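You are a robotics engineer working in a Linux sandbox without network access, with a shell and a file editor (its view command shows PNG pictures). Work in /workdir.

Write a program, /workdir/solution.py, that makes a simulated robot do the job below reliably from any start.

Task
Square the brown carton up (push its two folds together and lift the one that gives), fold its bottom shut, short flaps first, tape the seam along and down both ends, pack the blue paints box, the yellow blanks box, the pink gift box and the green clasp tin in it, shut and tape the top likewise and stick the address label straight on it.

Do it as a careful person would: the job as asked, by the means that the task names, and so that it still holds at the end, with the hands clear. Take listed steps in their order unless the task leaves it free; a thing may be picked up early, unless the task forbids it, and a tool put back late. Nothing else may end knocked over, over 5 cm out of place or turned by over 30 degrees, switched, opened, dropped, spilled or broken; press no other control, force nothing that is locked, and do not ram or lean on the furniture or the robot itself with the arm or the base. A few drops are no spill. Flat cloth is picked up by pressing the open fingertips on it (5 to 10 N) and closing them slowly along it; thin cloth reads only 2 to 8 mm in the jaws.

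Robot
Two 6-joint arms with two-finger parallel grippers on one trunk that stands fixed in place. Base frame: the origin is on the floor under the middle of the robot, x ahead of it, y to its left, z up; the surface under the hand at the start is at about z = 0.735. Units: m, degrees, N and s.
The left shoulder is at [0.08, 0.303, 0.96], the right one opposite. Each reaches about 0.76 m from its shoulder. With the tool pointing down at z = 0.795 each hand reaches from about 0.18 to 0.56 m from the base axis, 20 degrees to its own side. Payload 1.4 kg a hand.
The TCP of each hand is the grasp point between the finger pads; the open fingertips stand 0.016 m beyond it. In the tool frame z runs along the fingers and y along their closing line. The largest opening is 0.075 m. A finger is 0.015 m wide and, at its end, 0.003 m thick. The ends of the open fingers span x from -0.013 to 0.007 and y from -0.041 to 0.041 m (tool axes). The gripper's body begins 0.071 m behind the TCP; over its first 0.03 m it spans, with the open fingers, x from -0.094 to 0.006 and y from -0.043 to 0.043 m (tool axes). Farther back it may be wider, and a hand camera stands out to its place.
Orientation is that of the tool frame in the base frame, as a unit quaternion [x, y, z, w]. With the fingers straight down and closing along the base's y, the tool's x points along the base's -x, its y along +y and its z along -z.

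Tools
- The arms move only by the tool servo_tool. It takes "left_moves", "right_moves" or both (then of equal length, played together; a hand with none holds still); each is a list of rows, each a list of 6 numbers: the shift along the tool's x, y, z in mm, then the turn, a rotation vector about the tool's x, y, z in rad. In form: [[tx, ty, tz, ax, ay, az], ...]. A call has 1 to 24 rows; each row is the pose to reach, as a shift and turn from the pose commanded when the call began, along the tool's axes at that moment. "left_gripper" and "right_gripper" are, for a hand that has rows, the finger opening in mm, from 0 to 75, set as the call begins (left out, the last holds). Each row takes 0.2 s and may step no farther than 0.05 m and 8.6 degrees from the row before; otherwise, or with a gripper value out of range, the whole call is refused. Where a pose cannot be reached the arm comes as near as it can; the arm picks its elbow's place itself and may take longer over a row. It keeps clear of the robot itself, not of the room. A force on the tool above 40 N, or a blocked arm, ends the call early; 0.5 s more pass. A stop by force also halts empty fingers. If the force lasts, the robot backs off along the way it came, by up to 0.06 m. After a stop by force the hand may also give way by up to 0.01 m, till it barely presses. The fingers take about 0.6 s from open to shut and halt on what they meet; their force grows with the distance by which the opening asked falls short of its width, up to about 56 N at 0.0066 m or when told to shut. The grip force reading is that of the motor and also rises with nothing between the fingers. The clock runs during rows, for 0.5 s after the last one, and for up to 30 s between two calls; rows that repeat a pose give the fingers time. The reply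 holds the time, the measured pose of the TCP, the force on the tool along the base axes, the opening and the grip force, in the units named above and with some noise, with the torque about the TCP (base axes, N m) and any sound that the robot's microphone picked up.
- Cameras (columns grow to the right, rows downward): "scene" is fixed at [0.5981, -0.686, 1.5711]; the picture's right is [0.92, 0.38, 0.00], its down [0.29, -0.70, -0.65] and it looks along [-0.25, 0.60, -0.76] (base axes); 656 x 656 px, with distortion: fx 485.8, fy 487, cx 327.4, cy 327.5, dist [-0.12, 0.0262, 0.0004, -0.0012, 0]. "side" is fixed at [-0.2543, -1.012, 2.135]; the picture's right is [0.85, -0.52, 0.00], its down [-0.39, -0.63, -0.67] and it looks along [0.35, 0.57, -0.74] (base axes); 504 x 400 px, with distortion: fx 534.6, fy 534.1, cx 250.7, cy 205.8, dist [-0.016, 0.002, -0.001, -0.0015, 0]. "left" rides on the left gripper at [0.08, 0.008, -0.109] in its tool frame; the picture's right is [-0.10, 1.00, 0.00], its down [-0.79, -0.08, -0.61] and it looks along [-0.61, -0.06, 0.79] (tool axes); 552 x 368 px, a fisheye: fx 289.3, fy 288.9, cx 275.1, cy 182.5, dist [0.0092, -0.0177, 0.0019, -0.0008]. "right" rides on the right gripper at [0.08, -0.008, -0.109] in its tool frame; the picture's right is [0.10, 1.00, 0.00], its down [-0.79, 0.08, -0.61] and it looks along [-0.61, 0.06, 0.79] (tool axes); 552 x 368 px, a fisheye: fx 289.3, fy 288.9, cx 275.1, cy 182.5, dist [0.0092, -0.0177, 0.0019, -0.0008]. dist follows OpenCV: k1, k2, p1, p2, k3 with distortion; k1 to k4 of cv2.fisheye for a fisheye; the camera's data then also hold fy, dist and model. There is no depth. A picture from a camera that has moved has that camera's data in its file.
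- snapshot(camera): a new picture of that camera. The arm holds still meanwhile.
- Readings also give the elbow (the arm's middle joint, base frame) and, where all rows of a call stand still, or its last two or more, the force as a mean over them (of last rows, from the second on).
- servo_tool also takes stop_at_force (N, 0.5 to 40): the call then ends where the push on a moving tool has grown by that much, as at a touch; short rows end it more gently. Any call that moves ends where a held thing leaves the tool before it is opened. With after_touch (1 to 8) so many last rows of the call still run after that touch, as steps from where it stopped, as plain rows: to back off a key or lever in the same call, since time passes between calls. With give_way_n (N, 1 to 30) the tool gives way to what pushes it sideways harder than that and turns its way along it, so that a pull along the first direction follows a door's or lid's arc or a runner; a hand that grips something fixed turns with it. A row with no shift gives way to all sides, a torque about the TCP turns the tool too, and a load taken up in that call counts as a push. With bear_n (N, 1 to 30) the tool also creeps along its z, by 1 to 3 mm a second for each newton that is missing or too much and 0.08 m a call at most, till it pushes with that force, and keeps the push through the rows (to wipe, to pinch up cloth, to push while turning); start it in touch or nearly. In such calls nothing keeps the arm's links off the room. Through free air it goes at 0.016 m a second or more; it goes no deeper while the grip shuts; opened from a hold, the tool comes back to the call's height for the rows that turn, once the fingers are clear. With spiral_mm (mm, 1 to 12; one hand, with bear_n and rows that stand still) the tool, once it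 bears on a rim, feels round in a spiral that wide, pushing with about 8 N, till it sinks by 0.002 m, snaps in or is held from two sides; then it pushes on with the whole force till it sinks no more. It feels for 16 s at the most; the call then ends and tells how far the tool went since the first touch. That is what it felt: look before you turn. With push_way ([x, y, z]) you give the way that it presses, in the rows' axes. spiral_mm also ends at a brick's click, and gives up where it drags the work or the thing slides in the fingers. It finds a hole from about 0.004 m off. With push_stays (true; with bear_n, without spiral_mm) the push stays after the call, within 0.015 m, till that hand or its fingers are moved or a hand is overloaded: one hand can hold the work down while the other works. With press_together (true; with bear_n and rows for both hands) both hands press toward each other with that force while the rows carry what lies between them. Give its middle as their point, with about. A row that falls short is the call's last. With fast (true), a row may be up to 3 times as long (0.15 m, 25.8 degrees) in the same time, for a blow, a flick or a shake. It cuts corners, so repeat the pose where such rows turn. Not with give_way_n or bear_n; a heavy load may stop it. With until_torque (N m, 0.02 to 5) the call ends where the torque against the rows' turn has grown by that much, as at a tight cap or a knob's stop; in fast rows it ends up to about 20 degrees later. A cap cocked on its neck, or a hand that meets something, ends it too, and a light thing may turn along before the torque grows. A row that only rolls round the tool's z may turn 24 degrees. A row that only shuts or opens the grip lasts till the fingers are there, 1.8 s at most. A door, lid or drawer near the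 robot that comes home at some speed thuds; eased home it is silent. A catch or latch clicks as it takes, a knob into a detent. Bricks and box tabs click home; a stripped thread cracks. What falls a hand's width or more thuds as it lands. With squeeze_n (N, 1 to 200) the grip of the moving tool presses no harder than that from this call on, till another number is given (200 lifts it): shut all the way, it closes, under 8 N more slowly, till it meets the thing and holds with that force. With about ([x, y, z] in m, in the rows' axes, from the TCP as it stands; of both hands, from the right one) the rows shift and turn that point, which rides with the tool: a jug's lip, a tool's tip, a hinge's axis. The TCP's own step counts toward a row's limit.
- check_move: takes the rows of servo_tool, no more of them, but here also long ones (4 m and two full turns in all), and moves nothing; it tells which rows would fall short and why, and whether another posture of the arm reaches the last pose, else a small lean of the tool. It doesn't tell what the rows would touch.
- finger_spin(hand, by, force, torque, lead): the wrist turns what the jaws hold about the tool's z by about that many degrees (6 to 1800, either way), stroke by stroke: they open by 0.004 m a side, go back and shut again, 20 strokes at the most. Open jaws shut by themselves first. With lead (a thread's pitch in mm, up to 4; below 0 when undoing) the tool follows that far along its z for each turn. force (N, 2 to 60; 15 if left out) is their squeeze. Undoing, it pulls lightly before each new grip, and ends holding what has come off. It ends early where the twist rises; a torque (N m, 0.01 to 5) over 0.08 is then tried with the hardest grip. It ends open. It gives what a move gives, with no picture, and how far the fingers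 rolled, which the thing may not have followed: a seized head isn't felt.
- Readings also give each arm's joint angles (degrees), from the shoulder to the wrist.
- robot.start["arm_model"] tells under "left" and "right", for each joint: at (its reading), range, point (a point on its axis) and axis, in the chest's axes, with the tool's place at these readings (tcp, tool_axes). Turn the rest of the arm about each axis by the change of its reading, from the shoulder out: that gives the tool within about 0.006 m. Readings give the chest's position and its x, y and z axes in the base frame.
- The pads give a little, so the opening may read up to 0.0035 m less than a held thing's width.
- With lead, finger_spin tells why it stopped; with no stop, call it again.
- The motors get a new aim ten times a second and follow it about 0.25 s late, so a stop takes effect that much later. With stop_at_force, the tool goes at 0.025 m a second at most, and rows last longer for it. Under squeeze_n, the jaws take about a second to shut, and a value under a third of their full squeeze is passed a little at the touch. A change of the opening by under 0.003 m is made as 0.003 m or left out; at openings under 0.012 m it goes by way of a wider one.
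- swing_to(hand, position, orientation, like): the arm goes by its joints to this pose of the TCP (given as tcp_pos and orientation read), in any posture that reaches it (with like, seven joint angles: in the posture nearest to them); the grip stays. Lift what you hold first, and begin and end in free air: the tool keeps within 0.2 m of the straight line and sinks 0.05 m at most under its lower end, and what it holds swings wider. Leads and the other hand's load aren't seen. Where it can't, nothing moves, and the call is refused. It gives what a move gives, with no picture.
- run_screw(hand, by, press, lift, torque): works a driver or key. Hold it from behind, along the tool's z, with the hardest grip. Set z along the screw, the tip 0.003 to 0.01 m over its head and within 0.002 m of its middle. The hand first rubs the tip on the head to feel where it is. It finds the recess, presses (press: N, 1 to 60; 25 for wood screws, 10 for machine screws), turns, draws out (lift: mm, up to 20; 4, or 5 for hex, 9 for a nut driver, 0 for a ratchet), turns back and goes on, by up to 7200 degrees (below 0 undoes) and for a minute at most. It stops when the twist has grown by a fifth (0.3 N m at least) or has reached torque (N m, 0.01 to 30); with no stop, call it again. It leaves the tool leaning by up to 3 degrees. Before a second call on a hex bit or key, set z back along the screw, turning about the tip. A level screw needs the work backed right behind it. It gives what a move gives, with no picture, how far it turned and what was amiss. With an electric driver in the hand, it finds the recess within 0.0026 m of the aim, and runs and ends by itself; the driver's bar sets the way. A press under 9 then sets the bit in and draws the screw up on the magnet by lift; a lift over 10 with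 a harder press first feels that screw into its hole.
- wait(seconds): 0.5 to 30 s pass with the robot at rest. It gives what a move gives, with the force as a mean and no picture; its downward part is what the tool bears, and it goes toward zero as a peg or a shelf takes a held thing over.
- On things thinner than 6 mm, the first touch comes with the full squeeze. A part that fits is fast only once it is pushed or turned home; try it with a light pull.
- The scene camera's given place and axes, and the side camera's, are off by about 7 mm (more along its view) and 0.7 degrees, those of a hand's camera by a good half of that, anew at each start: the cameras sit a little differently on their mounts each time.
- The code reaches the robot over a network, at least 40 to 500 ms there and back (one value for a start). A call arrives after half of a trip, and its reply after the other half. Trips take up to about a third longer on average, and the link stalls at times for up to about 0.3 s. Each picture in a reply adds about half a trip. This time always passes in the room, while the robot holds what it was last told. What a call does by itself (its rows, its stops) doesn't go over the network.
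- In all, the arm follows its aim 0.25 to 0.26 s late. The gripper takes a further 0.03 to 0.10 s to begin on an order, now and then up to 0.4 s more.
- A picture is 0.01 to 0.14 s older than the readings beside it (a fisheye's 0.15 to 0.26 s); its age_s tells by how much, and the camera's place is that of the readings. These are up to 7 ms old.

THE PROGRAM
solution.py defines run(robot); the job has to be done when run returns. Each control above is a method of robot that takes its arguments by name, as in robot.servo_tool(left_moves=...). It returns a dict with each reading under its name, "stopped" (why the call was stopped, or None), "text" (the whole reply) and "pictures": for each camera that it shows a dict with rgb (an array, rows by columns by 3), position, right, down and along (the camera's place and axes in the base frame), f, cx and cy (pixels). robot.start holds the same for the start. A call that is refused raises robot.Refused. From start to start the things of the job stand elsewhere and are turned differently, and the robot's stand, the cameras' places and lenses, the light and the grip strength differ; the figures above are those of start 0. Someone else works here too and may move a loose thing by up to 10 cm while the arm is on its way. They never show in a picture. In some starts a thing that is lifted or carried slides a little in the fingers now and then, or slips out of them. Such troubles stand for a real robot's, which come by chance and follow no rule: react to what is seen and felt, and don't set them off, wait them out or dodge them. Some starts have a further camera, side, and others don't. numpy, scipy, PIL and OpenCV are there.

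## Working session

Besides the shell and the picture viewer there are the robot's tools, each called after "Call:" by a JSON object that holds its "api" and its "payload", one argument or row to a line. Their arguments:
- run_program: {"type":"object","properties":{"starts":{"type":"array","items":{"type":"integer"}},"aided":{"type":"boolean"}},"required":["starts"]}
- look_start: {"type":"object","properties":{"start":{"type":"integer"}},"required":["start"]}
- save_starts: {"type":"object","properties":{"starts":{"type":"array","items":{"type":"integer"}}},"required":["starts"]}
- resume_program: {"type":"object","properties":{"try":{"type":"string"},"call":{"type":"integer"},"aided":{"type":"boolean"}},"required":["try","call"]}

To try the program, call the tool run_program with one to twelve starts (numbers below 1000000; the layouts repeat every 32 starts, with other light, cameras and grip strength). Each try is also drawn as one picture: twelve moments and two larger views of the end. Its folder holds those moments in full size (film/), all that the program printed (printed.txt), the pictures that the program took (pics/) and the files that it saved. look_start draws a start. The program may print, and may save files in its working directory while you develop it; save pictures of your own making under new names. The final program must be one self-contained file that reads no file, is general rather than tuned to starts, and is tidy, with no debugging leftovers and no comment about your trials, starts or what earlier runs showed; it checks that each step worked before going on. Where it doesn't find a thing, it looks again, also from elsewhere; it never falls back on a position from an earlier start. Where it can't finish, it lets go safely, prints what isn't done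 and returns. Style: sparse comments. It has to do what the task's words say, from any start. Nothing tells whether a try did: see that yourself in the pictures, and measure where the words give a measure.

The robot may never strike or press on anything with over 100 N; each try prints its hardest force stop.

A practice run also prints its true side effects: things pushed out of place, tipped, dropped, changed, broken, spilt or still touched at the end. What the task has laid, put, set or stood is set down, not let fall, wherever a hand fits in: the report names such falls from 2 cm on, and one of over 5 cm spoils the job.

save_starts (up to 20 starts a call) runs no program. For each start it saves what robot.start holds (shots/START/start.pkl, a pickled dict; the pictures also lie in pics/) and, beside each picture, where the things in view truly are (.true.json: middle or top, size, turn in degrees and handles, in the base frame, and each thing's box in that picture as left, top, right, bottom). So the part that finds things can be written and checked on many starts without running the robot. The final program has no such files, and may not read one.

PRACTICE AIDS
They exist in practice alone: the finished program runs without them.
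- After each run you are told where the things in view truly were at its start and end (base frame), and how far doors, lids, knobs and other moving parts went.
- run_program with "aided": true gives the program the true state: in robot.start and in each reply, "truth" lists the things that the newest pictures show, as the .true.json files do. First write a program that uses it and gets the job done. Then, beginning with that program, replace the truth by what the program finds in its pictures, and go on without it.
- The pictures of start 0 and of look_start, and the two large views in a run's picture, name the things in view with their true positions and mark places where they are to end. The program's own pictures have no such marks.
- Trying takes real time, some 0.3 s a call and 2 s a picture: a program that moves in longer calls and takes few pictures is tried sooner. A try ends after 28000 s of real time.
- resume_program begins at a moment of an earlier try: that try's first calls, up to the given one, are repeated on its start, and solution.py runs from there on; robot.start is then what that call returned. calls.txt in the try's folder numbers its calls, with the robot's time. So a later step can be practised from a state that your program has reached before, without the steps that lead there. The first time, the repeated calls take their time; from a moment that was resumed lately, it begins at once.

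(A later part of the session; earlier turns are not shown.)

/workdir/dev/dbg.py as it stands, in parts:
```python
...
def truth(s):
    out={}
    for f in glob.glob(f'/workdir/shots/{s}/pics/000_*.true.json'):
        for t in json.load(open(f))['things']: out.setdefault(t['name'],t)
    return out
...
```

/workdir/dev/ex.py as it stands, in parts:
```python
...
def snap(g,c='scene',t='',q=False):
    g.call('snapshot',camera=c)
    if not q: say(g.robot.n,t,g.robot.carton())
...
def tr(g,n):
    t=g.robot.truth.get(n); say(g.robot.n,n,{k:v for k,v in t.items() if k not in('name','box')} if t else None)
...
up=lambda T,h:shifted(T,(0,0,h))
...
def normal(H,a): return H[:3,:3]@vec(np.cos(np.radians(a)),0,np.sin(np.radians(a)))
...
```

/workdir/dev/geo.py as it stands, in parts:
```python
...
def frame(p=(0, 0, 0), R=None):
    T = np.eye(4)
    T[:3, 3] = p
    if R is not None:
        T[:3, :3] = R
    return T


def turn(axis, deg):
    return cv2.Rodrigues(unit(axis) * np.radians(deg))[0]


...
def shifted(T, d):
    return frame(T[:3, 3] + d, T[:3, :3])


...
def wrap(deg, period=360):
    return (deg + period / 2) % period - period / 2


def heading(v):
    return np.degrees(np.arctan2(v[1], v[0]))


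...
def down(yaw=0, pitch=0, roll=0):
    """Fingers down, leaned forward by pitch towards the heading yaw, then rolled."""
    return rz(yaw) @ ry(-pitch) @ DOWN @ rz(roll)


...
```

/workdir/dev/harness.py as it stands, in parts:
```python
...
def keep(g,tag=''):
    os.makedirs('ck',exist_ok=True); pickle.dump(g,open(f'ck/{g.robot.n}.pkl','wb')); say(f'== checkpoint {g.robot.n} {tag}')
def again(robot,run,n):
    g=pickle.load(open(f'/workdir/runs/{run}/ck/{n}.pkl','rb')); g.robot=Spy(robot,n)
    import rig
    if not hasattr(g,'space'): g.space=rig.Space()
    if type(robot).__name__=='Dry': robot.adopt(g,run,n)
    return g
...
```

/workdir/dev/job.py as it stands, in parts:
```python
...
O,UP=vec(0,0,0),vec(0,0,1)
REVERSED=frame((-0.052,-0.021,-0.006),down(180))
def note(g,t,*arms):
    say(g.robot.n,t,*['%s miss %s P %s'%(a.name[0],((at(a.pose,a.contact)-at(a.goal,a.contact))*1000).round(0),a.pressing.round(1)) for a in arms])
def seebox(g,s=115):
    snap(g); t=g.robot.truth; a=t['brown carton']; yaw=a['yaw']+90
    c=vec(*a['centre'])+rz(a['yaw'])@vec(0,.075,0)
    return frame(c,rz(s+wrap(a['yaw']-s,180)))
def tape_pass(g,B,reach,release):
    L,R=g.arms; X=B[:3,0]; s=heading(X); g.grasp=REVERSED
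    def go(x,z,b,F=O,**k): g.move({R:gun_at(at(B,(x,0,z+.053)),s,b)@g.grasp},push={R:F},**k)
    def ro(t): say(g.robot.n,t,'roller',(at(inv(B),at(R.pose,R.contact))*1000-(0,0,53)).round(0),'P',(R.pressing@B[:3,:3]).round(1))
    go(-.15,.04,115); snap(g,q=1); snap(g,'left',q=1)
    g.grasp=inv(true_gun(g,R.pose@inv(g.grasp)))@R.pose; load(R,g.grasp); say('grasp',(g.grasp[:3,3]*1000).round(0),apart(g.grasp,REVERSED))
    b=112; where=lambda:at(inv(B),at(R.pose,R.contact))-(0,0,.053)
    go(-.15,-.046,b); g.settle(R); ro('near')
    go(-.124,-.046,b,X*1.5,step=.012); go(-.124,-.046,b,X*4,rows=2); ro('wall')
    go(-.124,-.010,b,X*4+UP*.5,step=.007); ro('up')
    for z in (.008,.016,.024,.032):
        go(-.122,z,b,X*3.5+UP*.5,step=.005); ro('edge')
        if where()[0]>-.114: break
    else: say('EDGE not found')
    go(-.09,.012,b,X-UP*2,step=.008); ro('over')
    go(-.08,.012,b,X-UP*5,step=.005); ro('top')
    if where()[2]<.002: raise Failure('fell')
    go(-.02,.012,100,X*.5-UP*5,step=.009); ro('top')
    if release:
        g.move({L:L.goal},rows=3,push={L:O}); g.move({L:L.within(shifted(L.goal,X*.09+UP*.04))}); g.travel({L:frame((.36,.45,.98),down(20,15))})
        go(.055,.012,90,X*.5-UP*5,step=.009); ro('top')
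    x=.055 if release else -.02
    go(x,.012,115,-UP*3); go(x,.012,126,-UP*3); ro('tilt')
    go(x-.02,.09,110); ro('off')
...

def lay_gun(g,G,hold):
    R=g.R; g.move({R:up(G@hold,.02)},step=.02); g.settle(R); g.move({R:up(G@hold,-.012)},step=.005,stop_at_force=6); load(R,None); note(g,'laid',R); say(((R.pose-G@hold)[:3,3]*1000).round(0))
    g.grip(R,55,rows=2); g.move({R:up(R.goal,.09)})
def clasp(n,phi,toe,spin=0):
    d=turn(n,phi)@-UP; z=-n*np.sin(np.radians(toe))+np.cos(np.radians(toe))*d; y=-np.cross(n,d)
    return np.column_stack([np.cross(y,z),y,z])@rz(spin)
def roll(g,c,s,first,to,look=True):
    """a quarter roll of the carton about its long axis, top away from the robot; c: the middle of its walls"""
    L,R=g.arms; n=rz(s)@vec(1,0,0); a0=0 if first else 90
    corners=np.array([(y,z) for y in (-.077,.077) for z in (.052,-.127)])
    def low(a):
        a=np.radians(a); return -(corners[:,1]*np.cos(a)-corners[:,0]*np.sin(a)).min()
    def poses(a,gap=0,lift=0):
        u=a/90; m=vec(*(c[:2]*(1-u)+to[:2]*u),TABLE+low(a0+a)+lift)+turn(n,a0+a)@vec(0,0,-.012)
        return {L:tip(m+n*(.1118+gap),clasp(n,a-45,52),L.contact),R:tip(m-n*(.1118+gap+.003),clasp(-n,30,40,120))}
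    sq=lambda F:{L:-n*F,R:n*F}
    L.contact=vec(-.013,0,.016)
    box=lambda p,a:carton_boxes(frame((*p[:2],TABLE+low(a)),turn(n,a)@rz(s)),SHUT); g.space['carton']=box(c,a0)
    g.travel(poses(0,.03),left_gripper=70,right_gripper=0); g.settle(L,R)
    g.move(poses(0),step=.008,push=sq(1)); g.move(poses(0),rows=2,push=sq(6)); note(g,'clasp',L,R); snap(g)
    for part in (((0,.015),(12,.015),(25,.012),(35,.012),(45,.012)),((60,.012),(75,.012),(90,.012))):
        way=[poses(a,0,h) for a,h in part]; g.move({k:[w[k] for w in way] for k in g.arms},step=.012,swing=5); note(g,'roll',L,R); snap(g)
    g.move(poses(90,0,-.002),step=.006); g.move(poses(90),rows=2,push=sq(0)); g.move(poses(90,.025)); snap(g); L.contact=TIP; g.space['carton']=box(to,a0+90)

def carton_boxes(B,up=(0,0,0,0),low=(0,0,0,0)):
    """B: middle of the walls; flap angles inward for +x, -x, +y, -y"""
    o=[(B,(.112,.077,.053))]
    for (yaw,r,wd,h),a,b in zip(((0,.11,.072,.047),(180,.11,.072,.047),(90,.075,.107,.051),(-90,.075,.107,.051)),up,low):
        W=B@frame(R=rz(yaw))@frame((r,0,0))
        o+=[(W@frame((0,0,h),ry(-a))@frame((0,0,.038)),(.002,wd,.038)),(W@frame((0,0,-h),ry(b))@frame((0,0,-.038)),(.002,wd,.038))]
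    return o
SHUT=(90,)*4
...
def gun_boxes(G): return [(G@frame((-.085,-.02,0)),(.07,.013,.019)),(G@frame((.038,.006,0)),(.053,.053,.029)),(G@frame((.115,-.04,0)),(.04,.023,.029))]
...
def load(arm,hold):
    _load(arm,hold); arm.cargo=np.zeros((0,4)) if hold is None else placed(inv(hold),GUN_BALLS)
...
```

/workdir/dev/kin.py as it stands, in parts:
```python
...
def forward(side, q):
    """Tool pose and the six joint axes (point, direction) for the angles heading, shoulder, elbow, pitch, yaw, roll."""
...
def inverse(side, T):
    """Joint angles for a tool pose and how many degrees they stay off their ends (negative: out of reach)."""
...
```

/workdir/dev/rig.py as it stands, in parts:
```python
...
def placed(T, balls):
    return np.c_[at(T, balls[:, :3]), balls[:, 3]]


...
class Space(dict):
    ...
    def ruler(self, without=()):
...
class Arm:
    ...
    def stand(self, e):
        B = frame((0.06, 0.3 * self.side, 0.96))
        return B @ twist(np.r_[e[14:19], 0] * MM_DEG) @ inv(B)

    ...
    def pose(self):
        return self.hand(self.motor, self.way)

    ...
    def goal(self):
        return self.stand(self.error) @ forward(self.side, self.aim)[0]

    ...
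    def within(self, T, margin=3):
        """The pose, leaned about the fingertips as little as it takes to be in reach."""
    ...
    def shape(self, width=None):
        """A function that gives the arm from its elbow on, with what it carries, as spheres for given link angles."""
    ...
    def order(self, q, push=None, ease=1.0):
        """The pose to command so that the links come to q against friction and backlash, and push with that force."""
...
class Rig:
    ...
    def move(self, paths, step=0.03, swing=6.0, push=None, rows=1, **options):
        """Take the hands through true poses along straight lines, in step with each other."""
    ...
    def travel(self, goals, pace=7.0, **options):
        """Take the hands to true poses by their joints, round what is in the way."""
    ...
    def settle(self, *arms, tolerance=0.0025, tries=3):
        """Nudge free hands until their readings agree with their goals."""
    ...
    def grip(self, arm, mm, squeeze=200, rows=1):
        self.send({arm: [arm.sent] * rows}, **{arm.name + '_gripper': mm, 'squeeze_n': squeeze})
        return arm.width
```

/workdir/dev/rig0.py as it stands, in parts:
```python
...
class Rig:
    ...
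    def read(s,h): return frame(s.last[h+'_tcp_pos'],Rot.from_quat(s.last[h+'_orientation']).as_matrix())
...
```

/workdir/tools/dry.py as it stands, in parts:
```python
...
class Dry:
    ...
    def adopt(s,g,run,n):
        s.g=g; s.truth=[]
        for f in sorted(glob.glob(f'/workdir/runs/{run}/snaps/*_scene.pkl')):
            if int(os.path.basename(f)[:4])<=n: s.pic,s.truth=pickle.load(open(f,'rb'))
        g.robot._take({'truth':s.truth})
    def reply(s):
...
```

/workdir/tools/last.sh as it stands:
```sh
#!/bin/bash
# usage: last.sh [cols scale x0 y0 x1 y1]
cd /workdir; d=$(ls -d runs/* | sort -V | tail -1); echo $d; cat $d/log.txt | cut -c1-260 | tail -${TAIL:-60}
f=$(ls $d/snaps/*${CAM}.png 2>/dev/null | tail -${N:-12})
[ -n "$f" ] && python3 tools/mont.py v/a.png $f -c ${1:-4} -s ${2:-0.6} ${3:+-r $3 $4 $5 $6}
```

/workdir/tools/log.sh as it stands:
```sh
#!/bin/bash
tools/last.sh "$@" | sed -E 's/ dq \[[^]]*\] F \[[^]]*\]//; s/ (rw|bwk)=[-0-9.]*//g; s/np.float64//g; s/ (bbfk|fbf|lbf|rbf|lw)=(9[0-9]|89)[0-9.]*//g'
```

View /workdir/v/a.png

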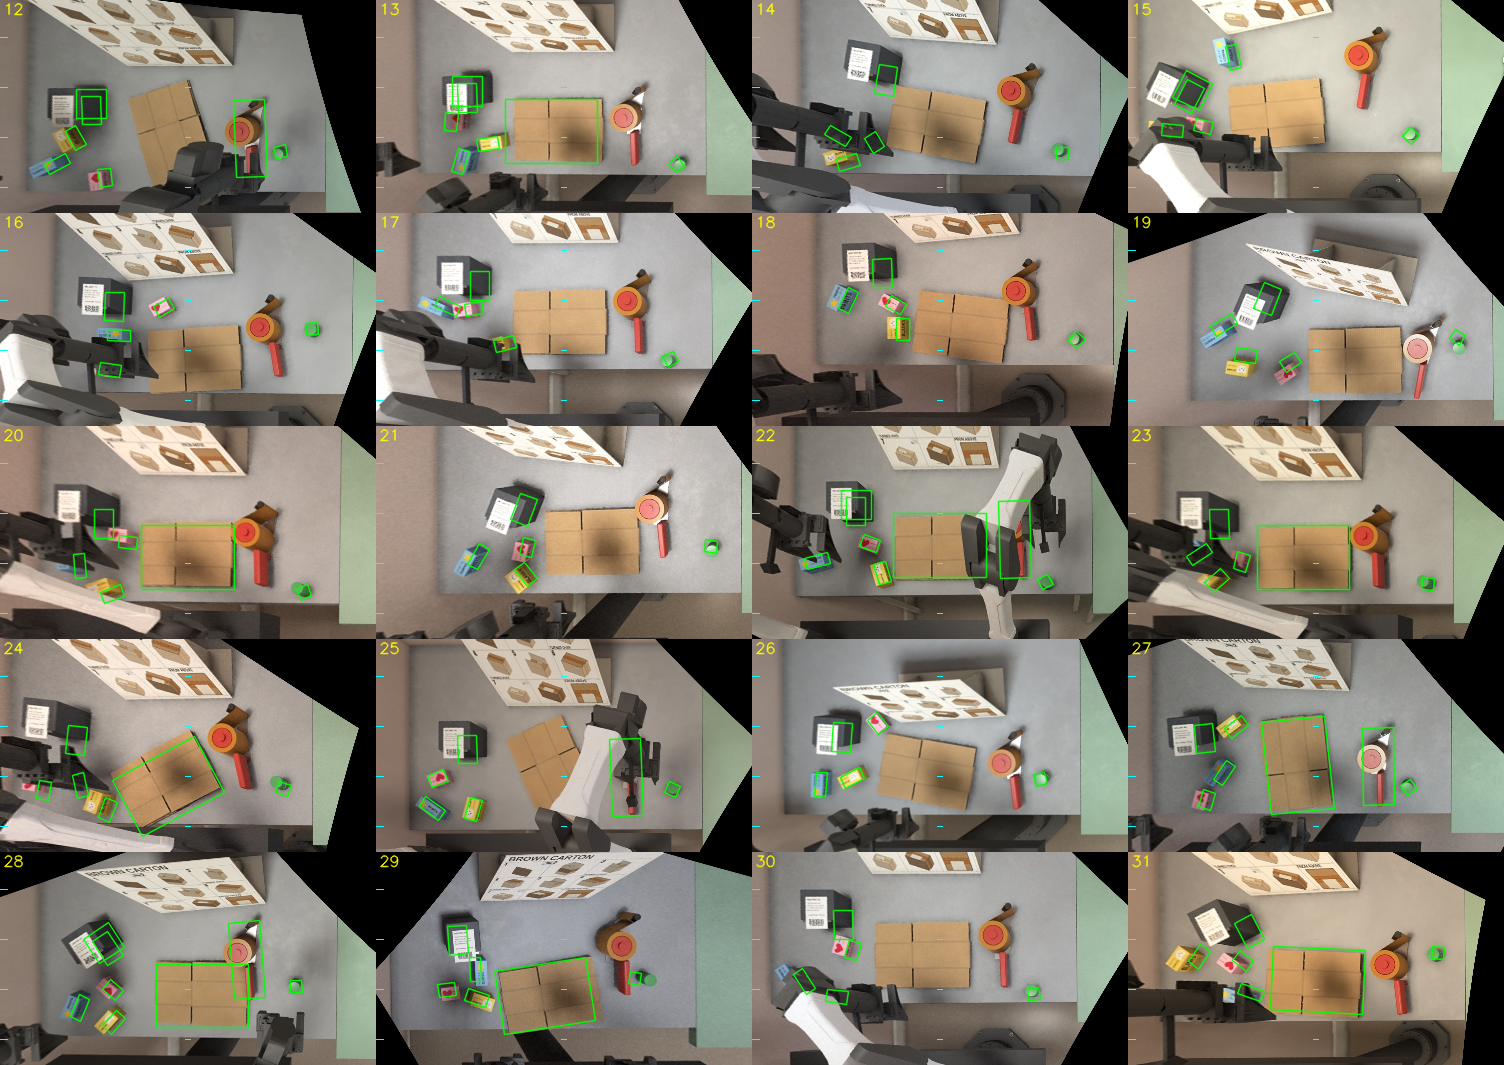

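```bash
cd /workdir; python3 - <<'E'
s=open('dev/job.py').read()
a=s.index("def lay_gun"); b=s.index("def clasp(")
s=s[:a]+'''def lower(g,arm,T,weight):
    """come down onto the table in short steps"""
    g.move({arm:up(T,.02)},step=.02); g.settle(arm)
    for h in (.008,.002,-.003,-.008,-.013):
        g.move({arm:up(T,h)}); note(g,'lower',arm)
        if arm.pose[2,3]-arm.goal[2,3]>.004: break
def lay_gun(g,G,hold):
    R=g.R; lower(g,R,G@hold,4.6); load(R,None); g.move({R:up(R.goal,R.pose[2,3]-R.goal[2,3])}); note(g,'laid',R); say(((R.pose-G@hold)[:3,3]*1000).round(0))
    g.grip(R,55,rows=2); g.move({R:up(R.goal,.09)})
'''+s[b:]
a=s.index("def roll("); b=s.index("def carton_boxes")
s=s[:a]+'''def roll(g,A,first,to):
    """a quarter roll of the carton about its long axis, top away from the robot; A, to: (x, y, heading)"""
    L,R=g.arms; a0=0 if first else 90
    corners=np.array([(y,z) for y in (-.077,.077) for z in (.052,-.127)])
    def middle(a,lift=0):
        x,y,s=A+(to-A)*a/90; t=np.radians(a0+a); n=rz(s)@vec(1,0,0)
        return frame((x,y,TABLE+lift-(corners[:,1]*np.cos(t)-corners[:,0]*np.sin(t)).min()),turn(n,a0+a)@rz(s))
    def poses(a,gap=0,lift=0):
        B=middle(a,lift); m=at(B,(0,0,-.012)); n=B[:3,0]
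        return {L:tip(m+n*(.1118+gap),clasp(n,a-45,52),L.contact),R:tip(m-n*(.1118+gap+.003),clasp(-n,30,40,120))}
    sq=lambda a,F:{k:-k.side*middle(a)[:3,0]*F for k in g.arms}
    L.contact=vec(-.013,0,.016); g.space['carton']=carton_boxes(middle(0),SHUT)
    g.travel(poses(0,.025),left_gripper=70,right_gripper=0); g.settle(L,R)
    g.move(poses(0),step=.008,push=sq(0,1)); g.move(poses(0),rows=2,push=sq(0,6)); note(g,'clasp',L,R); snap(g)
    for part in (((0,.015),(12,.015),(25,.012),(35,.012),(45,.012)),((60,.012),(75,.012),(90,.012))):
        way=[poses(a,0,h) for a,h in part]; g.move({k:[w[k] for w in way] for k in g.arms},step=.012,swing=5,push=sq(part[-1][0],6)); note(g,'roll',L,R); snap(g)
    g.move(poses(90,0,-.002),step=.006); g.move(poses(90),rows=2,push=sq(90,0)); g.move(poses(90,.025)); snap(g); L.contact=TIP; g.space['carton']=carton_boxes(middle(90),SHUT)
'''+s[b:]
s+='''
SIZES={'blue paints box':(.095,.045,.038),'yellow blanks box':(.085,.05,.034),'pink gift box':(.07,.05,.028),'green clasp tin':(.047,.047,.034)}
def upright(g,s=112):
    snap(g); t=g.robot.truth
    a=t['brown carton']; c=vec(*a['centre'])+rz(a['yaw'])@vec(0,.075,0)*g.flipped
    return frame(c,rz(s+wrap(a['yaw']-s,180)))
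def pack(g,name,B,xs,y,lean,tilt,off=0):
    size=vec(*SIZES[name]); arm=g.R if 'tin' in name else g.L; t=start_truth(10)[name]; c=vec(*t['centre']); h=size[2]
    yaws=[heading(c-(.06,-.3,0))] if 'tin' in name else [t['yaw'],t['yaw']+180]
    T=max((tip(c-rz(a)@vec(off,0,0),down(a,lean)) for a in yaws),key=arm.room); del g.space[name]
    g.travel({arm:arm.within(up(T,.06))},**{arm.name+'_gripper':min(75,size[1]*1000+24)}); g.move({arm:up(T,.03)}); g.settle(arm); g.move({arm:T},step=.015)
    w=g.grip(arm,0,20,rows=3); held=inv(arm.pose)@frame(c,rz(heading(-T[:3,0]))); say(name,'width',w)
    arm.cargo=placed(held,np.array([(x,0,0,.03) for x in np.linspace(-1,1,3)*(size[0]/2-.02)])); arm.weight,arm.heavy=.8,held[:3,3]
    g.move({arm:arm.within(up(T,.07))}); note(g,'lifted',arm)
    F=frame((*B[:2,3],TABLE),B[:3,:3]); z=.0085+h/2+.025*abs(np.sin(np.radians(tilt)))
    P=lambda x,y,z,k=1:F@tip((x,y,z),rx(tilt*k)@down(180*(arm is g.L),lean))
    top,mid=arm.within(P(xs[0],0,.215+h/2,0),6),arm.within(P(xs[0],y*.6,.15,.6),4)
    g.travel({arm:top}); g.settle(arm); snap(g); way=[mid,arm.within(P(xs[1],y,.11),2)]
    g.move({arm:way},step=.015); g.settle(arm); note(g,'in',arm); g.move({arm:P(xs[1],y,z+.01)},step=.012); note(g,'down',arm); snap(g)
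    g.move({arm:[P(xs[2],y,z+.006),P(xs[2],y,z)]},step=.006); note(g,'set',arm); arm.weight=0; arm.cargo=Arm.cargo
    g.grip(arm,w*1000+11,rows=2); g.move({arm:[P(xs[1],y,z+.03),way[1],mid,top]},step=.02); snap(g); tr(g,name)
    if g.robot.truth.get(name): say('   in box',(at(inv(F),g.robot.truth[name]['centre'])*1000).round(0))
'''
open('dev/job.py','w').write(s)
E
cat > solution.py <<'E'
import sys; sys.path.insert(0,'/workdir/dev')
from job import *
@guarded
def run(robot):
    g=again(robot,'047_start10',221); L,R=g.arms
    G=frame((0.55,-0.40,0.764),rz(-82))
    g.travel({R:up(G@REVERSED,.07)}); lay_gun(g,G,REVERSED); g.space['gun']=gun_boxes(G)
    B=seebox(g); g.move({L:L.goal},rows=2,push={L:O}); g.move({L:L.within(shifted(L.goal,B[:3,0]*.03+UP*.03))})
    keep(g); W=vec(.425,.01,112); M=vec(.44,0,112)
    roll(g,vec(*B[:2,3],heading(B[:3,0])),True,M); roll(g,M,False,W)
    g.travel({L:frame((.33,.33,.95),down(0)),R:frame((.33,-.28,.95),down(0))}); g.flipped=-1; B=upright(g); say(B[:3,3]); keep(g)
    for name,a in (('blue paints box',((-.035,-.057,-.062),.037,30,15)),('yellow blanks box',((-.04,-.061,-.068),-.037,30,-15)),('pink gift box',((0,.003,-.006),-.037,-4,-15,.02)),('green clasp tin',((.025,.028,.022),.028,10,6))):
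        B=upright(g); g.space['carton']=carton_boxes(B,low=SHUT); pack(g,name,B,*a); keep(g)
        if 'pink' in name: g.travel({L:frame((.33,.33,.95),down(0))})
    g.travel({R:frame((.33,-.28,.95),down(0))}); snap(g); keep(g)
E
sed -i "s/^        g.robot._take({'truth':s.truth})/        if os.environ.get('UP'): s.truth=[dict(name='brown carton',centre=[.4945,.038,.787],yaw=-68,tilt=90)]\n&/" tools/dry.py; UP=1 python3 tools/dry.py; tail -4 /tmp/dry/log.txt; grep 'travel' /tmp/dry/trace.txt | cut -c1-80
```

```text
EXC raceback (most recent call last):
  File "/workdir/dev/harness.py", line 51, in run
    try: f(robot)
         ~^^^^^^^
  File "/workdir/solution.py", line 10, in run
    roll(g,vec(*B[:2,3],heading(B[:3,0])),True,M); roll(g,M,False,W)
    ~~~~^^^^^^^^^^^^^^^^^^^^^^^^^^^^^^^^^^^^^^^^^
  File "/workdir/dev/job.py", line 75, in roll
    g.travel(poses(0,.025),left_gripper=70,right_gripper=0); g.settle(L,R)
    ~~~~~~~~^^^^^^^^^^^^^^^^^^^^^^^^^^^^^^^^^^^^^^^^^^^^^^^
  File "/workdir/dev/rig.py", line 257, in travel
    raise Failure('a place is out of reach')
rig.Failure: a place is out of reach

dry seconds 17.2
    raise Failure('a place is out of reach')
rig.Failure: a place is out of reach

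real time 0
222 223 travel r 17 ok q [ -0.  45.  80.  56.   0. -98.] dq [ 0.  0.  0. -0.  0.
```

```bash
cd /workdir; python3 - <<'E'
s=open('dev/job.py').read()
a=s.index("def seebox"); b=s.index("def tape_pass")
s=s[:a]+'''def seebox(g,s=115):
    snap(g); t=g.robot.truth; a=t['brown carton']
    c=min((vec(*a['centre'])+rz(a['yaw'])@vec(0,k,0) for k in (.075,-.075)),key=lambda c:np.hypot(c[0]-.43,c[1]))
    return frame(c,rz(s+wrap(a['yaw']-s,180)))
'''+s[b:]
a=s.index("def upright"); b=s.index("def pack")
s=s[:a]+"upright=seebox\n"+s[b:]
open('dev/job.py','w').write(s)
E
UP=1 python3 tools/dry.py; tail -4 /tmp/dry/log.txt; grep 'travel' /tmp/dry/trace.txt | cut -c1-80
```

```text
dry seconds 162.8
  [328] servo_tool None ['']
329  C[0.4945, 0.038, 0.787] y-68 t90
== checkpoint 329 
real time 1
222 223 travel r 17 ok q [ -0.  45.  80.  56.   0. -98.] dq [ 0.  0.  0. -0.  0.
236 237 roll/travel l 31 ok q [-27.   8. 168. -60. -11.  57.] dq [ 0.  0.  0.  0
236 237 roll/travel r 31 ok q [ 7. 39. 95. 30. 47. 11.] dq [ 0. -0.  0.  0. -0. 
249 249 roll/travel l 21 ok q [-30.  27. 166. -77.  -8.  56.] dq [ 0.  0.  0.  0
249 249 roll/travel r 21 ok q [ 5. 44. 96. 26. 47.  8.] dq [ 0.  0.  0. -0. -0. 
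261 261 travel l 10 ok q [  4.  10. 100.  70.   0.   4.] dq [ 0.  0.  0. -0. -0.
261 261 travel r 10 ok q [  5.   8. 105.  68.   1.   5.] dq [ 0.  0.  0. -0.  0.
264 264 pack/travel l 12 ok q [ 43.  21. 116.  45. -29.  94.] dq [0. 0. 0. 0. 0.
269 269 pack/travel l 19 ok q [-38.  35.  60.  59. -15.  27.] dq [ 0.  0.  0. -0
279 280 pack/travel l 17 ok q [-12.  -3. 146.  30.  29. -74.] dq [ 0.  0.  0.  0
285 286 pack/travel l 17 ok q [-38.  37.  59.  59. -15.  26.] dq [ 0.  0.  0. -0
296 297 pack/travel l 14 ok q [11. 38. 91. 56.  1.  8.] dq [ 0.  0.  0. -0. -0. 
302 302 pack/travel l 14 ok q [-42.  39.  54.  71.   3.  26.] dq [ 0.  0.  0. -0
311 311 travel l 10 ok q [  4.  10. 100.  70.   0.   4.] dq [ 0.  0.  0.  0.  0.
313 313 pack/travel r 6 ok q [-20.  23. 114.  34.  -0.  -0.] dq [ 0.  0.  0.  0.
318 319 pack/travel r 15 ok q [ 46.  41.  49.  77.  10. -66.] dq [ 0.  0.  0.  0
328 328 travel r 11 ok q [  5.   8. 105.  68.   1.   5.] dq [0.  0.  0.  0.1 0. 
```

Call:
{"api": "resume_program", "payload": {
  "try": "047_start10",
  "call": 221,
  "aided": true
}}

```text
start 10: the program ran to its end; ended at 483 s after 109 calls; force stops 1, the hardest at 40 N; side effects: order gift is still touched; yellow blanks box was let fall 3 cm into its place; picture: runs/048_start10/film.png
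truly, at the start (base frame, m): brown carton middle [0.423, 0.124, 0.737], turned -90.0 degrees; blue paints box middle [0.332, 0.482, 0.754], turned -51.0 degrees; brown carton inside top [0.378, 0.124, 0.813], turned -90.0 degrees; yellow blanks box middle [0.291, 0.311, 0.752], turned 64.0 degrees; pink gift box middle [0.424, 0.381, 0.749], turned 3.0 degrees; green clasp tin middle [0.391, -0.422, 0.752], turned -113.0 degrees; address label middle [0.558, 0.384, 0.81], turned -90.0 degrees; brown carton back bottom flap middle [0.334, -0.026, 0.746], turned to 0.0 degrees (shut 90.0, open 0.0); brown carton back wall middle [0.423, -0.026, 0.746], turned to 178.0 degrees (shut 90.0, open 0.0); brown carton right wall middle [0.423, -0.061, 0.739], turned to 2.0 degrees (shut 90.0, open 0.0); brown carton front bottom flap middle [0.334, 0.124, 0.737], turned to 0.0 degrees (shut 90.0, open 0.0); brown carton left bottom flap middle [0.338, 0.159, 0.743], turned to 0.0 degrees (shut 90.0, open 0.0); brown carton back top flap middle [0.512, -0.026, 0.746], turned to 0.0 degrees (shut 90.0, open 0.0); brown carton left wall middle [0.423, 0.159, 0.743], turned to 2.0 degrees (shut 90.0, open 0.0); red tape gun middle [0.446, -0.252, 0.764], turned 2.0 degrees; brown carton front top flap middle [0.512, 0.124, 0.737], turned to 0.0 degrees (shut 90.0, open 0.0)
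truly, at the end (base frame, m): brown carton middle [0.545, 0.015, 0.787], turned -74.0 degrees; blue paints box middle [0.467, -0.065, 0.761], turned -73.0 degrees; brown carton inside top [0.472, -0.006, 0.743], turned -74.0 degrees; yellow blanks box middle [0.527, -0.051, 0.759], turned -75.0 degrees; pink gift box middle [0.509, -0.008, 0.862], turned -71.0 degrees; green clasp tin middle [0.391, -0.422, 0.752], turned -113.0 degrees; address label middle [0.558, 0.384, 0.81], turned -90.0 degrees; brown carton front top flap middle [0.546, 0.016, 0.876], turned to -1.4 degrees (shut 90.0, open 0.0); brown carton back top flap middle [0.397, -0.024, 0.876], turned to 0.5 degrees (shut 90.0, open 0.0); brown carton left top flap middle [0.44, 0.104, 0.872], turned to -1.3 degrees (shut 90.0, open 0.0); brown carton right top flap middle [0.502, -0.112, 0.872], turned to -0.2 degrees (shut 90.0, open 0.0); brown carton back wall middle [0.397, -0.024, 0.787], turned to 88.6 degrees (shut 90.0, open 0.0); brown carton front bottom flap middle [0.509, 0.005, 0.737], turned to 90.2 degrees (shut 90.0, open 0.0); brown carton left wall middle [0.44, 0.103, 0.787], turned to 91.4 degrees (shut 90.0, open 0.0); brown carton right wall middle [0.502, -0.112, 0.787], turned to 91.4 degrees (shut 90.0, open 0.0); brown carton back bottom flap middle [0.433, -0.013, 0.737], turned to 90.2 degrees (shut 90.0, open 0.0)
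truly, parts that move: brown carton back bottom flap turns from 90 (shut) to 0 (open) degrees: 0 at the start, 0 to 90.5 on the way, 90.2 at the end; brown carton back wall turns from 90 (shut) to 0 (open) degrees: 178 at the start, 88.6 to 178 on the way, 88.6 at the end; brown carton right wall turns from 90 (shut) to 0 (open) degrees: 2 at the start, 2 to 91.4 on the way, 91.4 at the end; brown carton front bottom flap turns from 90 (shut) to 0 (open) degrees: 0 at the start, 0 to 90.3 on the way, 90.2 at the end; brown carton left bottom flap turns from 90 (shut) to 0 (open) degrees: 0 at the start, 0 to 94.4 on the way, 90.6 at the end; brown carton back top flap turns from 90 (shut) to 0 (open) degrees: 0 at the start, 0 to 0.5 on the way, 0.5 at the end; brown carton left wall turns from 90 (shut) to 0 (open) degrees: 2 at the start, 2 to 91.4 on the way, 91.4 at the end; brown carton front top flap turns from 90 (shut) to 0 (open) degrees: 0 at the start, -1.8 to 0.1 on the way, -1.4 at the end
EXC (f'the {arm.name} hand cannot reach there')
rig.Failure: the left hand cannot reach there
```

```bash
cd /workdir; N=15 CAM=scene TAIL=80 tools/log.sh 5 0.8 230 120 560 440 | cut -c1-170
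```

```text
runs/048_start10
226 lower r miss [-5.  0.  4.] P [-0.  -0.1 -0.2]
227 laid r miss [-6.  2. -3.] P [ 0.5 -0.4  0.4]
[-6.  2. 10.]
230  C[0.37, -0.052, 0.861] y-51 t90
== checkpoint 232 
239 clasp l miss [-4. -2. -9.] P [-0.1 -2.5  4.5] r miss [-2.  2. -1.] P [-3.9  4.3  0.1]
240  C[0.366, -0.044, 0.861] y-55 t90
241 roll l miss [11. -5. 17.] P [ 4.  -6.7 -3.5] r miss [ 2. -2. -8.] P [-3.8  4.5  2. ]
242  C[0.436, -0.007, 0.893] y-57 t177
  [243] servo_tool stopped in row 10 (left hand): the force on the tool passed its limit at 40 N (the readings are from after the stop); the commanded pose is now the mea
243 roll l miss [0. 0. 0.] P [ 0.1 -0.2 -0.2] r miss [0. 0. 0.] P [ 0.2  0.1 -0.2]
244  C[0.439, -0.012, 0.89] y-69 t180
248  C[0.439, -0.004, 0.89] y-71 t180
254 clasp l miss [  5.   1. -11.] P [-8.4  0.2  6. ] r miss [1. 1. 1.] P [-2.3  4.9 -0.2]
255  C[0.441, 0.0, 0.891] y-69 t180 ltf=3.3
256 roll l miss [-1. -2.  3.] P [-0.4 -2.1  1.9] r miss [-2. -1. -2.] P [-0.9  6.1 -0.4]
257  C[0.467, 0.022, 0.895] y-66 t144
258 roll l miss [ 6. -1.  9.] P [-0.6 -2.9  1.3] r miss [ 5. -0.  8.] P [-2.1  6.2 -1.9]
259  C[0.496, 0.034, 0.876] y-68 t132
263  C[0.52, 0.043, 0.787] y-69 t90
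265  C[0.52, 0.043, 0.787] y-69 t90
[0.45  0.016 0.787]
== checkpoint 265 
266  C[0.52, 0.043, 0.787] y-69 t90
blue paints box width 0.045
273 lifted l miss [2. 4. 1.] P [-1.7 -0.3  1.1]
278  C[0.52, 0.043, 0.787] y-69 t90
282 in l miss [4. 6. 4.] P [-0.1 -0.  -1. ]
283 down l miss [14.  4.  8.] P [-1.1 -0.3 -1. ]
284  C[0.52, 0.036, 0.787] y-67 t90
285 set l miss [17.  3. 10.] P [-1.3 -0.6 -1.6]
288  C[0.52, 0.037, 0.787] y-67 t90
288 blue paints box {'centre': [0.454, -0.053, 0.761], 'size': [0.095, 0.045, 0.038], 'yaw': -68.0, 'tilt': 0, 'foot_top_z': [0.742, 0.78], 'n': 288}
   in box [-66.  21.  26.]
== checkpoint 288 
289  C[0.52, 0.037, 0.787] y-67 t90
yellow blanks box width 0.05
298 lifted l miss [10. -3.  5.] P [-2.4  0.2  1. ]
303  C[0.52, 0.037, 0.787] y-67 t90
307 in l miss [ 3. -3. 14.] P [ 1.5 -1.1 -3.5]
308 down l miss [15. -7. 17.] P [-1.  -0.2 -1.9]
309  C[0.548, 0.014, 0.787] y-73 t90
310 set l miss [12. -3. 17.] P [ 0.2 -1.2 -3.2]
313  C[0.545, 0.015, 0.787] y-74 t90
313 yellow blanks box {'centre': [0.527, -0.051, 0.759], 'size': [0.085, 0.05, 0.034], 'yaw': -75.0, 'tilt': 0, 'foot_top_z': [0.742, 0.776], 'n': 313}
   in box [-84. -47.  24.]
== checkpoint 313 
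314  C[0.545, 0.015, 0.787] y-74 t90
pink gift box width 0.0488
321 lifted l miss [6. 0. 6.] P [-1.7  0.3 -3.9]
326  C[0.545, 0.015, 0.787] y-74 t90
330 in l miss [-1. -1. 17.] P [ 0.7  0.1 -4. ]
Traceback (most recent call last):
  File "/workdir/dev/harness.py", line 51, in run
    try: f(robot)
         ~^^^^^^^
  File "solution.py", line 13, in run
    B=upright(g); g.space['carton']=carton_boxes(B,low=SHUT); pack(g,name,B,*a); keep(g)
                                                              ~~~~^^^^^^^^^^^^^
  File "/workdir/dev/job.py", line 115, in pack
    g.move({arm:way},step=.015); g.settle(arm); note(g,'in',arm); g.move({arm:P(xs[1],y,z+.01)},step=.012); note(g,'down',arm); snap(g)
                                                                  ~~~~~~^^^^^^^^^^^^^^^^^^^^^^^^^^^^^^^^^^
  File "/workdir/dev/rig.py", line 223, in move
    raise Failure(f'the {arm.name} hand cannot reach there')
rig.Failure: the left hand cannot reach there

real time 157
```

View /workdir/v/a.png

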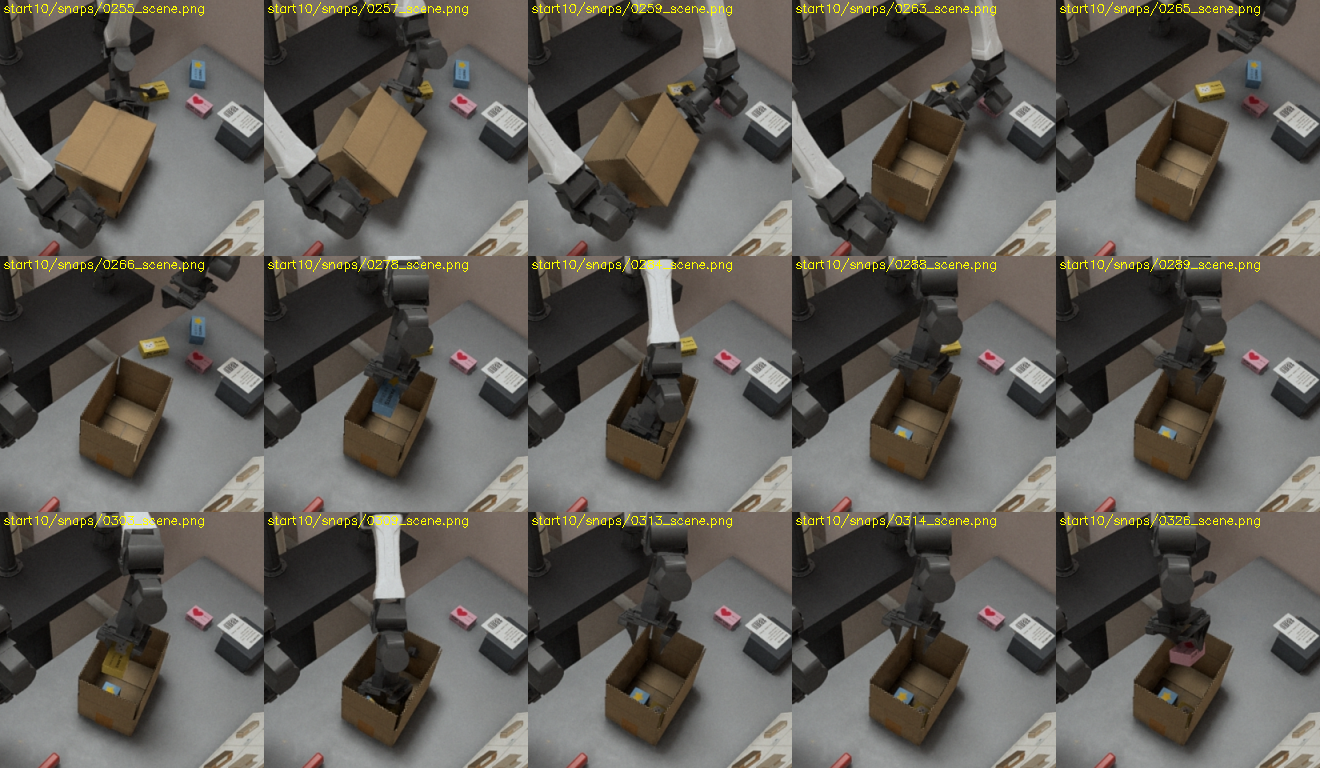

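```bash
cd /workdir; grep ' l ' runs/048_start10/trace.txt | sed -n '/^26[0-9]/,$p' | cut -c1-170 | sed 's/push.*P/P/; s/ F .*//' | head -60
```

```text
260 260 roll/move l 3 ok q [ -6.  43. 108.  30. -64.  39.] dq [ 0.  -1.7 -0.3  0.6  0.3  1.1] P [ 0.2 -4.6 -0. ]
261 261 roll/move l 2 ok q [ -6.  43. 108.  31. -64.  39.] dq [ 0.2 -1.2 -0.2  0.1  0.2  1.3] P [-2.5  0.3 -0.2]
262 262 roll/move l 1 ok q [ -3.  43. 109.  37. -64.  47.] dq [-0.2 -1.3  0.4 -0.3 -0.7 -0.7] P [-2.1  1.9  0.3]
264 264 _run_code/travel l 10 ok q [  4.  10. 100.  70.   0.   4.] dq [ 0.3 -4.2  2.7  0.9 -0.1 -0.9] P [-0.3 -0.6 -0.9]
267 267 pack/travel l 12 ok q [ 43.  21. 116.  45. -29.  94.] dq [-0.2 -0.9  1.7 -0.8 -2.8 -0.5] P [-2.4  0.4  0.6]
268 268 pack/move l 1 ok q [ 43.  25. 118.  39. -29.  94.] dq [-0.2 -0.7  1.9 -0.4 -3.6  1. ] P [-2.2  0.6 -0.2]
269 269 pack/settle l 1 ok q [ 43.  25. 118.  39. -29.  94.] dq [-0.2  0.   0.7 -1.8 -2.8 -0.6] P [-2.   1.  -0.4]
270 270 pack/settle l 1 ok q [ 43.  25. 118.  39. -29.  94.] dq [-0.2  0.  -0.1 -0.1  0.2 -0.1] P [-2.4  1.2  0.5]
271 271 pack/move l 2 ok q [ 43.  30. 120.  32. -29.  94.] dq [-0.2  0.6 -0.2 -1.2  0.6  1. ] P [-2.3  0.4  3.1]
272 272 pack/grip l 3 ok q [ 43.  30. 120.  32. -29.  94.] dq [-0.2  0.6  0.2 -2.4  0.5  1. ] P [-3.1  0.   4.5]
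273 273 pack/move l 3 ok q [ 43.  20. 115.  47. -29.  94.] dq [ 0.  -1.3  1.2 -1.9  0.6  1.5] P [-1.7 -0.3  1.1]
274 274 pack/travel l 18 ok q [-35.  41.  50.  63. -16.  30.] dq [-1.2 -3.9  4.2 -1.2  4.4 -0.7] P [1.3 2.2 0.1]
275 275 pack/settle l 1 ok q [-35.  41.  50.  63. -16.  30.] dq [-0.8 -0.5  0.7 -0.5  2.6  0.2] P [0.3 1.4 0.1]
276 276 pack/settle l 1 ok q [-35.  41.  50.  63. -16.  30.] dq [ 0.2 -0.3  0.3 -0.1 -0.7  1.4] P [0.1 1.2 0.1]
277 277 pack/settle l 1 ok q [-35.  41.  50.  63. -16.  30.] dq [-0.8  0.7 -1.3  0.5  3.2 -1. ] P [ 0.6  1.1 -0.6]
279 279 pack/move l 10 ok q [-36.  50.  64.  47. -28.  24.] dq [-0.   0.9 -3.  -0.1  2.1 -0.2] P [-0.8  0.3 -1.1]
280 280 pack/settle l 1 ok q [-36.  50.  64.  47. -28.  24.] dq [-0.2 -0.3  0.2 -0.8  0.2 -0.7] P [-1.3  1.7  2.3]
281 281 pack/settle l 1 ok q [-36.  50.  64.  47. -28.  24.] dq [-0.2 -1.3  0.3 -0.8 -0.6  0.7] P [-0.3  0.5 -0.1]
282 282 pack/settle l 1 ok q [-36.  50.  64.  47. -28.  24.] dq [ 0.  -0.9  0.3  0.2  2.5 -0.4] P [-0.1 -0.  -1. ]
283 283 pack/move l 6 ok q [-36.  55.  71.  35. -28.  24.] dq [ 0.3 -1.1 -0.3 -0.7  3.2 -1. ] P [-1.1 -0.3 -1. ]
285 285 pack/move l 3 ok q [-36.  56.  70.  34. -28.  24.] dq [ 0.5 -1.  -0.6 -0.9  3.1 -0.6] P [-1.3 -0.6 -1.6]
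286 286 pack/grip l 2 ok q [-36.  56.  70.  34. -28.  24.] dq [ 0.5 -0.9 -0.6 -1.7  3.1 -0.6] P [-1.8 -0.1 -0.3]
287 287 pack/move l 13 ok q [-35.  41.  50.  63. -16.  30.] dq [-0.5 -2.9  3.1 -2.3  2.9  1.3] P [-0.1  1.1 -0.8]
290 291 pack/travel l 19 ok q [-12.  -3. 146.  30.  29. -74.] dq [-0.3  0.7  0.7 -3.2 -0.  -1.7] P [-2.5  0.7  3.6]
292 292 pack/move l 1 ok q [-12.   4. 149.  20.  29. -74.] dq [-0.3  1.   0.6 -2.2 -0.2 -2. ] P [-1.7  0.8  3.3]
293 293 pack/settle l 1 ok q [-12.   4. 149.  20.  29. -74.] dq [-0.1 -1.7  0.4 -2.7 -0.4  0.1] P [-1.2  0.9 -1.4]
294 294 pack/settle l 1 ok q [-12.   4. 149.  20.  29. -74.] dq [-0.1 -0.5 -0.2  0.2  0.7  1.2] P [-1.1  0.6 -1.4]
295 295 pack/settle l 1 ok q [-12.   4. 149.  20.  29. -74.] dq [-0.   0.6  0.4  0.7  0.1 -1.1] P [-1.1  0.6  1.3]
296 296 pack/move l 2 ok q [-12.  11. 151.  11.  29. -74.] dq [ 0.2  0.8  0.  -1.7 -0.3 -1.7] P [-3.  -0.7  6.4]
297 297 pack/grip l 3 ok q [-12.  11. 151.  11.  29. -74.] dq [ 0.1  1.   0.5 -3.4 -0.3 -1.7] P [-4.3 -0.7  8.8]
298 298 pack/move l 3 ok q [-12.  -4. 144.  33.  29. -74.] dq [ 0.2 -2.3  0.9 -2.3 -0.5 -1.8] P [-2.4  0.2  1. ]
299 299 pack/travel l 19 ok q [-36.  44.  46.  64. -15.  27.] dq [-0.8 -2.7  2.7 -0.7  1.6  0.3] P [ 0.6  1.7 -0.5]
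300 300 pack/settle l 1 ok q [-36.  44.  46.  64. -15.  27.] dq [-0.8 -0.7  1.1  0.   0.1  1.6] P [ 0.5  1.3 -0.3]
301 301 pack/settle l 1 ok q [-36.  44.  46.  64. -15.  27.] dq [-0.1  0.1 -0.8  0.2 -0.1 -0.2] P [ 0.8  1.3 -1.3]
302 302 pack/settle l 1 ok q [-36.  44.  46.  64. -15.  27.] dq [ 0.2  0.6  2.7  0.5 -0.3 -1.2] P [ 0.6  0.7 -1. ]
304 304 pack/move l 10 ok q [-39.  46.  73.  29.  -3.  32.] dq [ 0.1  0.1  0.6 -0.3  2.   2. ] P [ 1.2 -0.7 -4. ]
305 305 pack/settle l 1 ok q [-39.  46.  73.  29.  -3.  32.] dq [ 0.1  0.2  0.  -0.7  1.6  0.5] P [ 1.3 -1.  -4. ]
306 306 pack/settle l 1 ok q [-39.  46.  73.  29.  -3.  32.] dq [-0.2 -0.5 -0.2  0.6  0.1 -0.8] P [ 0.9 -0.2 -1.7]
307 307 pack/settle l 1 ok q [-39.  46.  73.  29.  -3.  32.] dq [-0.1 -1.3 -0.1 -0.1  0.1  1.2] P [ 1.5 -1.1 -3.5]
308 308 pack/move l 6 ok q [-39.  52.  79.  17.  -3.  32.] dq [ 0.3 -0.8 -0.9 -1.9 -0.4  2.6] P [-1.  -0.2 -1.9]
310 310 pack/move l 3 ok q [-39.  54.  76.  17.  -2.  31.] dq [ 0.3 -1.3 -0.3 -1.1  0.4  1.5] P [ 0.2 -1.2 -3.2]
311 311 pack/grip l 2 ok q [-39.  54.  76.  17.  -2.  31.] dq [ 0.3 -1.3 -0.4 -2.4  0.7  1.4] P [-0.7 -0.6 -2. ]
312 312 pack/move l 13 ok q [-36.  44.  46.  64. -15.  27.] dq [-1.  -4.3  4.  -3.7  1.1 -1.1] P [ 0.2  2.1 -1. ]
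315 315 pack/travel l 13 ok q [11. 38. 91. 56.  1.  8.] dq [ 0.5 -1.8  0.9 -2.8 -0.9 -1.2] P [-1.3 -1.6 -0.5]
316 316 pack/move l 1 ok q [11. 41. 93. 50.  1.  8.] dq [ 0.5 -1.6  0.4 -1.9 -0.9 -1.3] P [-1.1 -1.5 -1.6]
317 317 pack/settle l 1 ok q [11. 41. 93. 50.  1.  8.] dq [ 0.1 -0.3 -0.2 -0.9 -0.3  0.7] P [-1.3 -0.3 -4.1]
318 318 pack/settle l 1 ok q [11. 41. 93. 50.  1.  8.] dq [-0.1  0.  -0.1  0.3  0.4 -0.8] P [-1.3  0.2 -4.1]
319 319 pack/move l 2 ok q [11. 45. 95. 45.  1.  8.] dq [-0.2 -0.5 -0.5 -1.5  0.4 -1.5] P [-1.9  0.1 -3.2]
320 320 pack/grip l 3 ok q [11. 45. 95. 45.  1.  8.] dq [-0.2 -0.5  0.  -2.3  0.4 -1.5] P [-2.   0.  -1.7]
321 321 pack/move l 3 ok q [11. 37. 90. 57.  1.  8.] dq [-0.2 -1.6  0.5 -1.3  0.4 -1.4] P [-1.7  0.3 -3.9]
322 322 pack/travel l 15 ok q [-41.  44.  46.  67.   4.  33.] dq [-1.3 -3.   5.  -4.6  1.9  0.6] P [ 0.6  2.8 -2.1]
323 323 pack/settle l 1 ok q [-41.  44.  46.  67.   4.  33.] dq [-0.9 -0.9  0.4 -4.2  0.2 -0.3] P [ 0.7  1.5 -2.6]
324 324 pack/settle l 1 ok q [-41.  44.  46.  67.   4.  33.] dq [ 0.1  0.7 -1.2  0.9 -0.3 -1.5] P [ 0.7  1.3 -2.5]
325 325 pack/settle l 1 ok q [-41.  44.  46.  67.   4.  33.] dq [-1.  -3.5  4.  -3.5  3.1  1. ] P [ 1.1  1.4 -3.3]
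327 327 pack/move l 9 ok q [-41.  65.  35.  67.  16.  33.] dq [-0.5 -2.9  1.9 -3.4  2.6 -0.7] P [-0.2  1.2 -4.3]
328 328 pack/settle l 1 ok q [-41.  65.  35.  67.  16.  33.] dq [-0.1  0.9 -1.7 -0.7  2.1  1.2] P [ 0.3  0.1 -4.4]
329 329 pack/settle l 1 ok q [-41.  65.  35.  67.  16.  33.] dq [-0.1 -1.5  1.7 -0.1  0.1 -0.1] P [ 0.4  0.2 -2.2]
330 330 pack/settle l 1 ok q [-41.  65.  35.  67.  16.  33.] dq [ 0.1 -2.5  1.1  0.1 -0.4 -1.2] P [ 0.7  0.1 -4. ]
```

```bash
cd /workdir; cat > solution.py <<'E'
import sys; sys.path.insert(0,'/workdir/dev')
from job import *
@guarded
def run(robot):
    g=Rig(Spy(robot)); L,R=g.arms; data=[]; plain=g.send; rng=np.random.default_rng(1); say('t0',time.time())
    g.space['all']=[(frame((.6,0,.75)),(.5,1,.08)),(frame((.85,0,.9)),(.2,.4,.2))]
    def send(orders,**k):
        m0={a.name:a.motor for a in g.arms}; ok=plain(orders,**k)
        data.append({a.name:(m0[a.name],np.array([inverse(a.side,T)[0] for T in orders[a]]),a.motor,ok) for a in orders}); return ok
    g.send=send
    def pick(a):
        while True:
            q=vec(rng.uniform(-45,15)*a.side,rng.uniform(0,55),rng.uniform(50,145),rng.uniform(-45,75),rng.uniform(-55,55),rng.uniform(-90,90))
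            b=a.shape()(q)
            if g.space.ruler()(b)>.045 and (b[:,1]*a.side).min()>.02: return q
    for i in range(18):
        try: g.travel({a:a.stand(a.error)@forward(a.side,pick(a))[0] for a in g.arms},pace=8)
        except Failure: continue
        g.send({a:[a.sent] for a in g.arms})
        for s in (1.0,2.5): g.send({a:[a.order(a.aim+rng.normal(size=6)*s*vec(.5,.5,.6,1,1,1))] for a in g.arms})
    pickle.dump(data,open('joints.pkl','wb')); say('t1',time.time())
E
```

```text
(no output)
```

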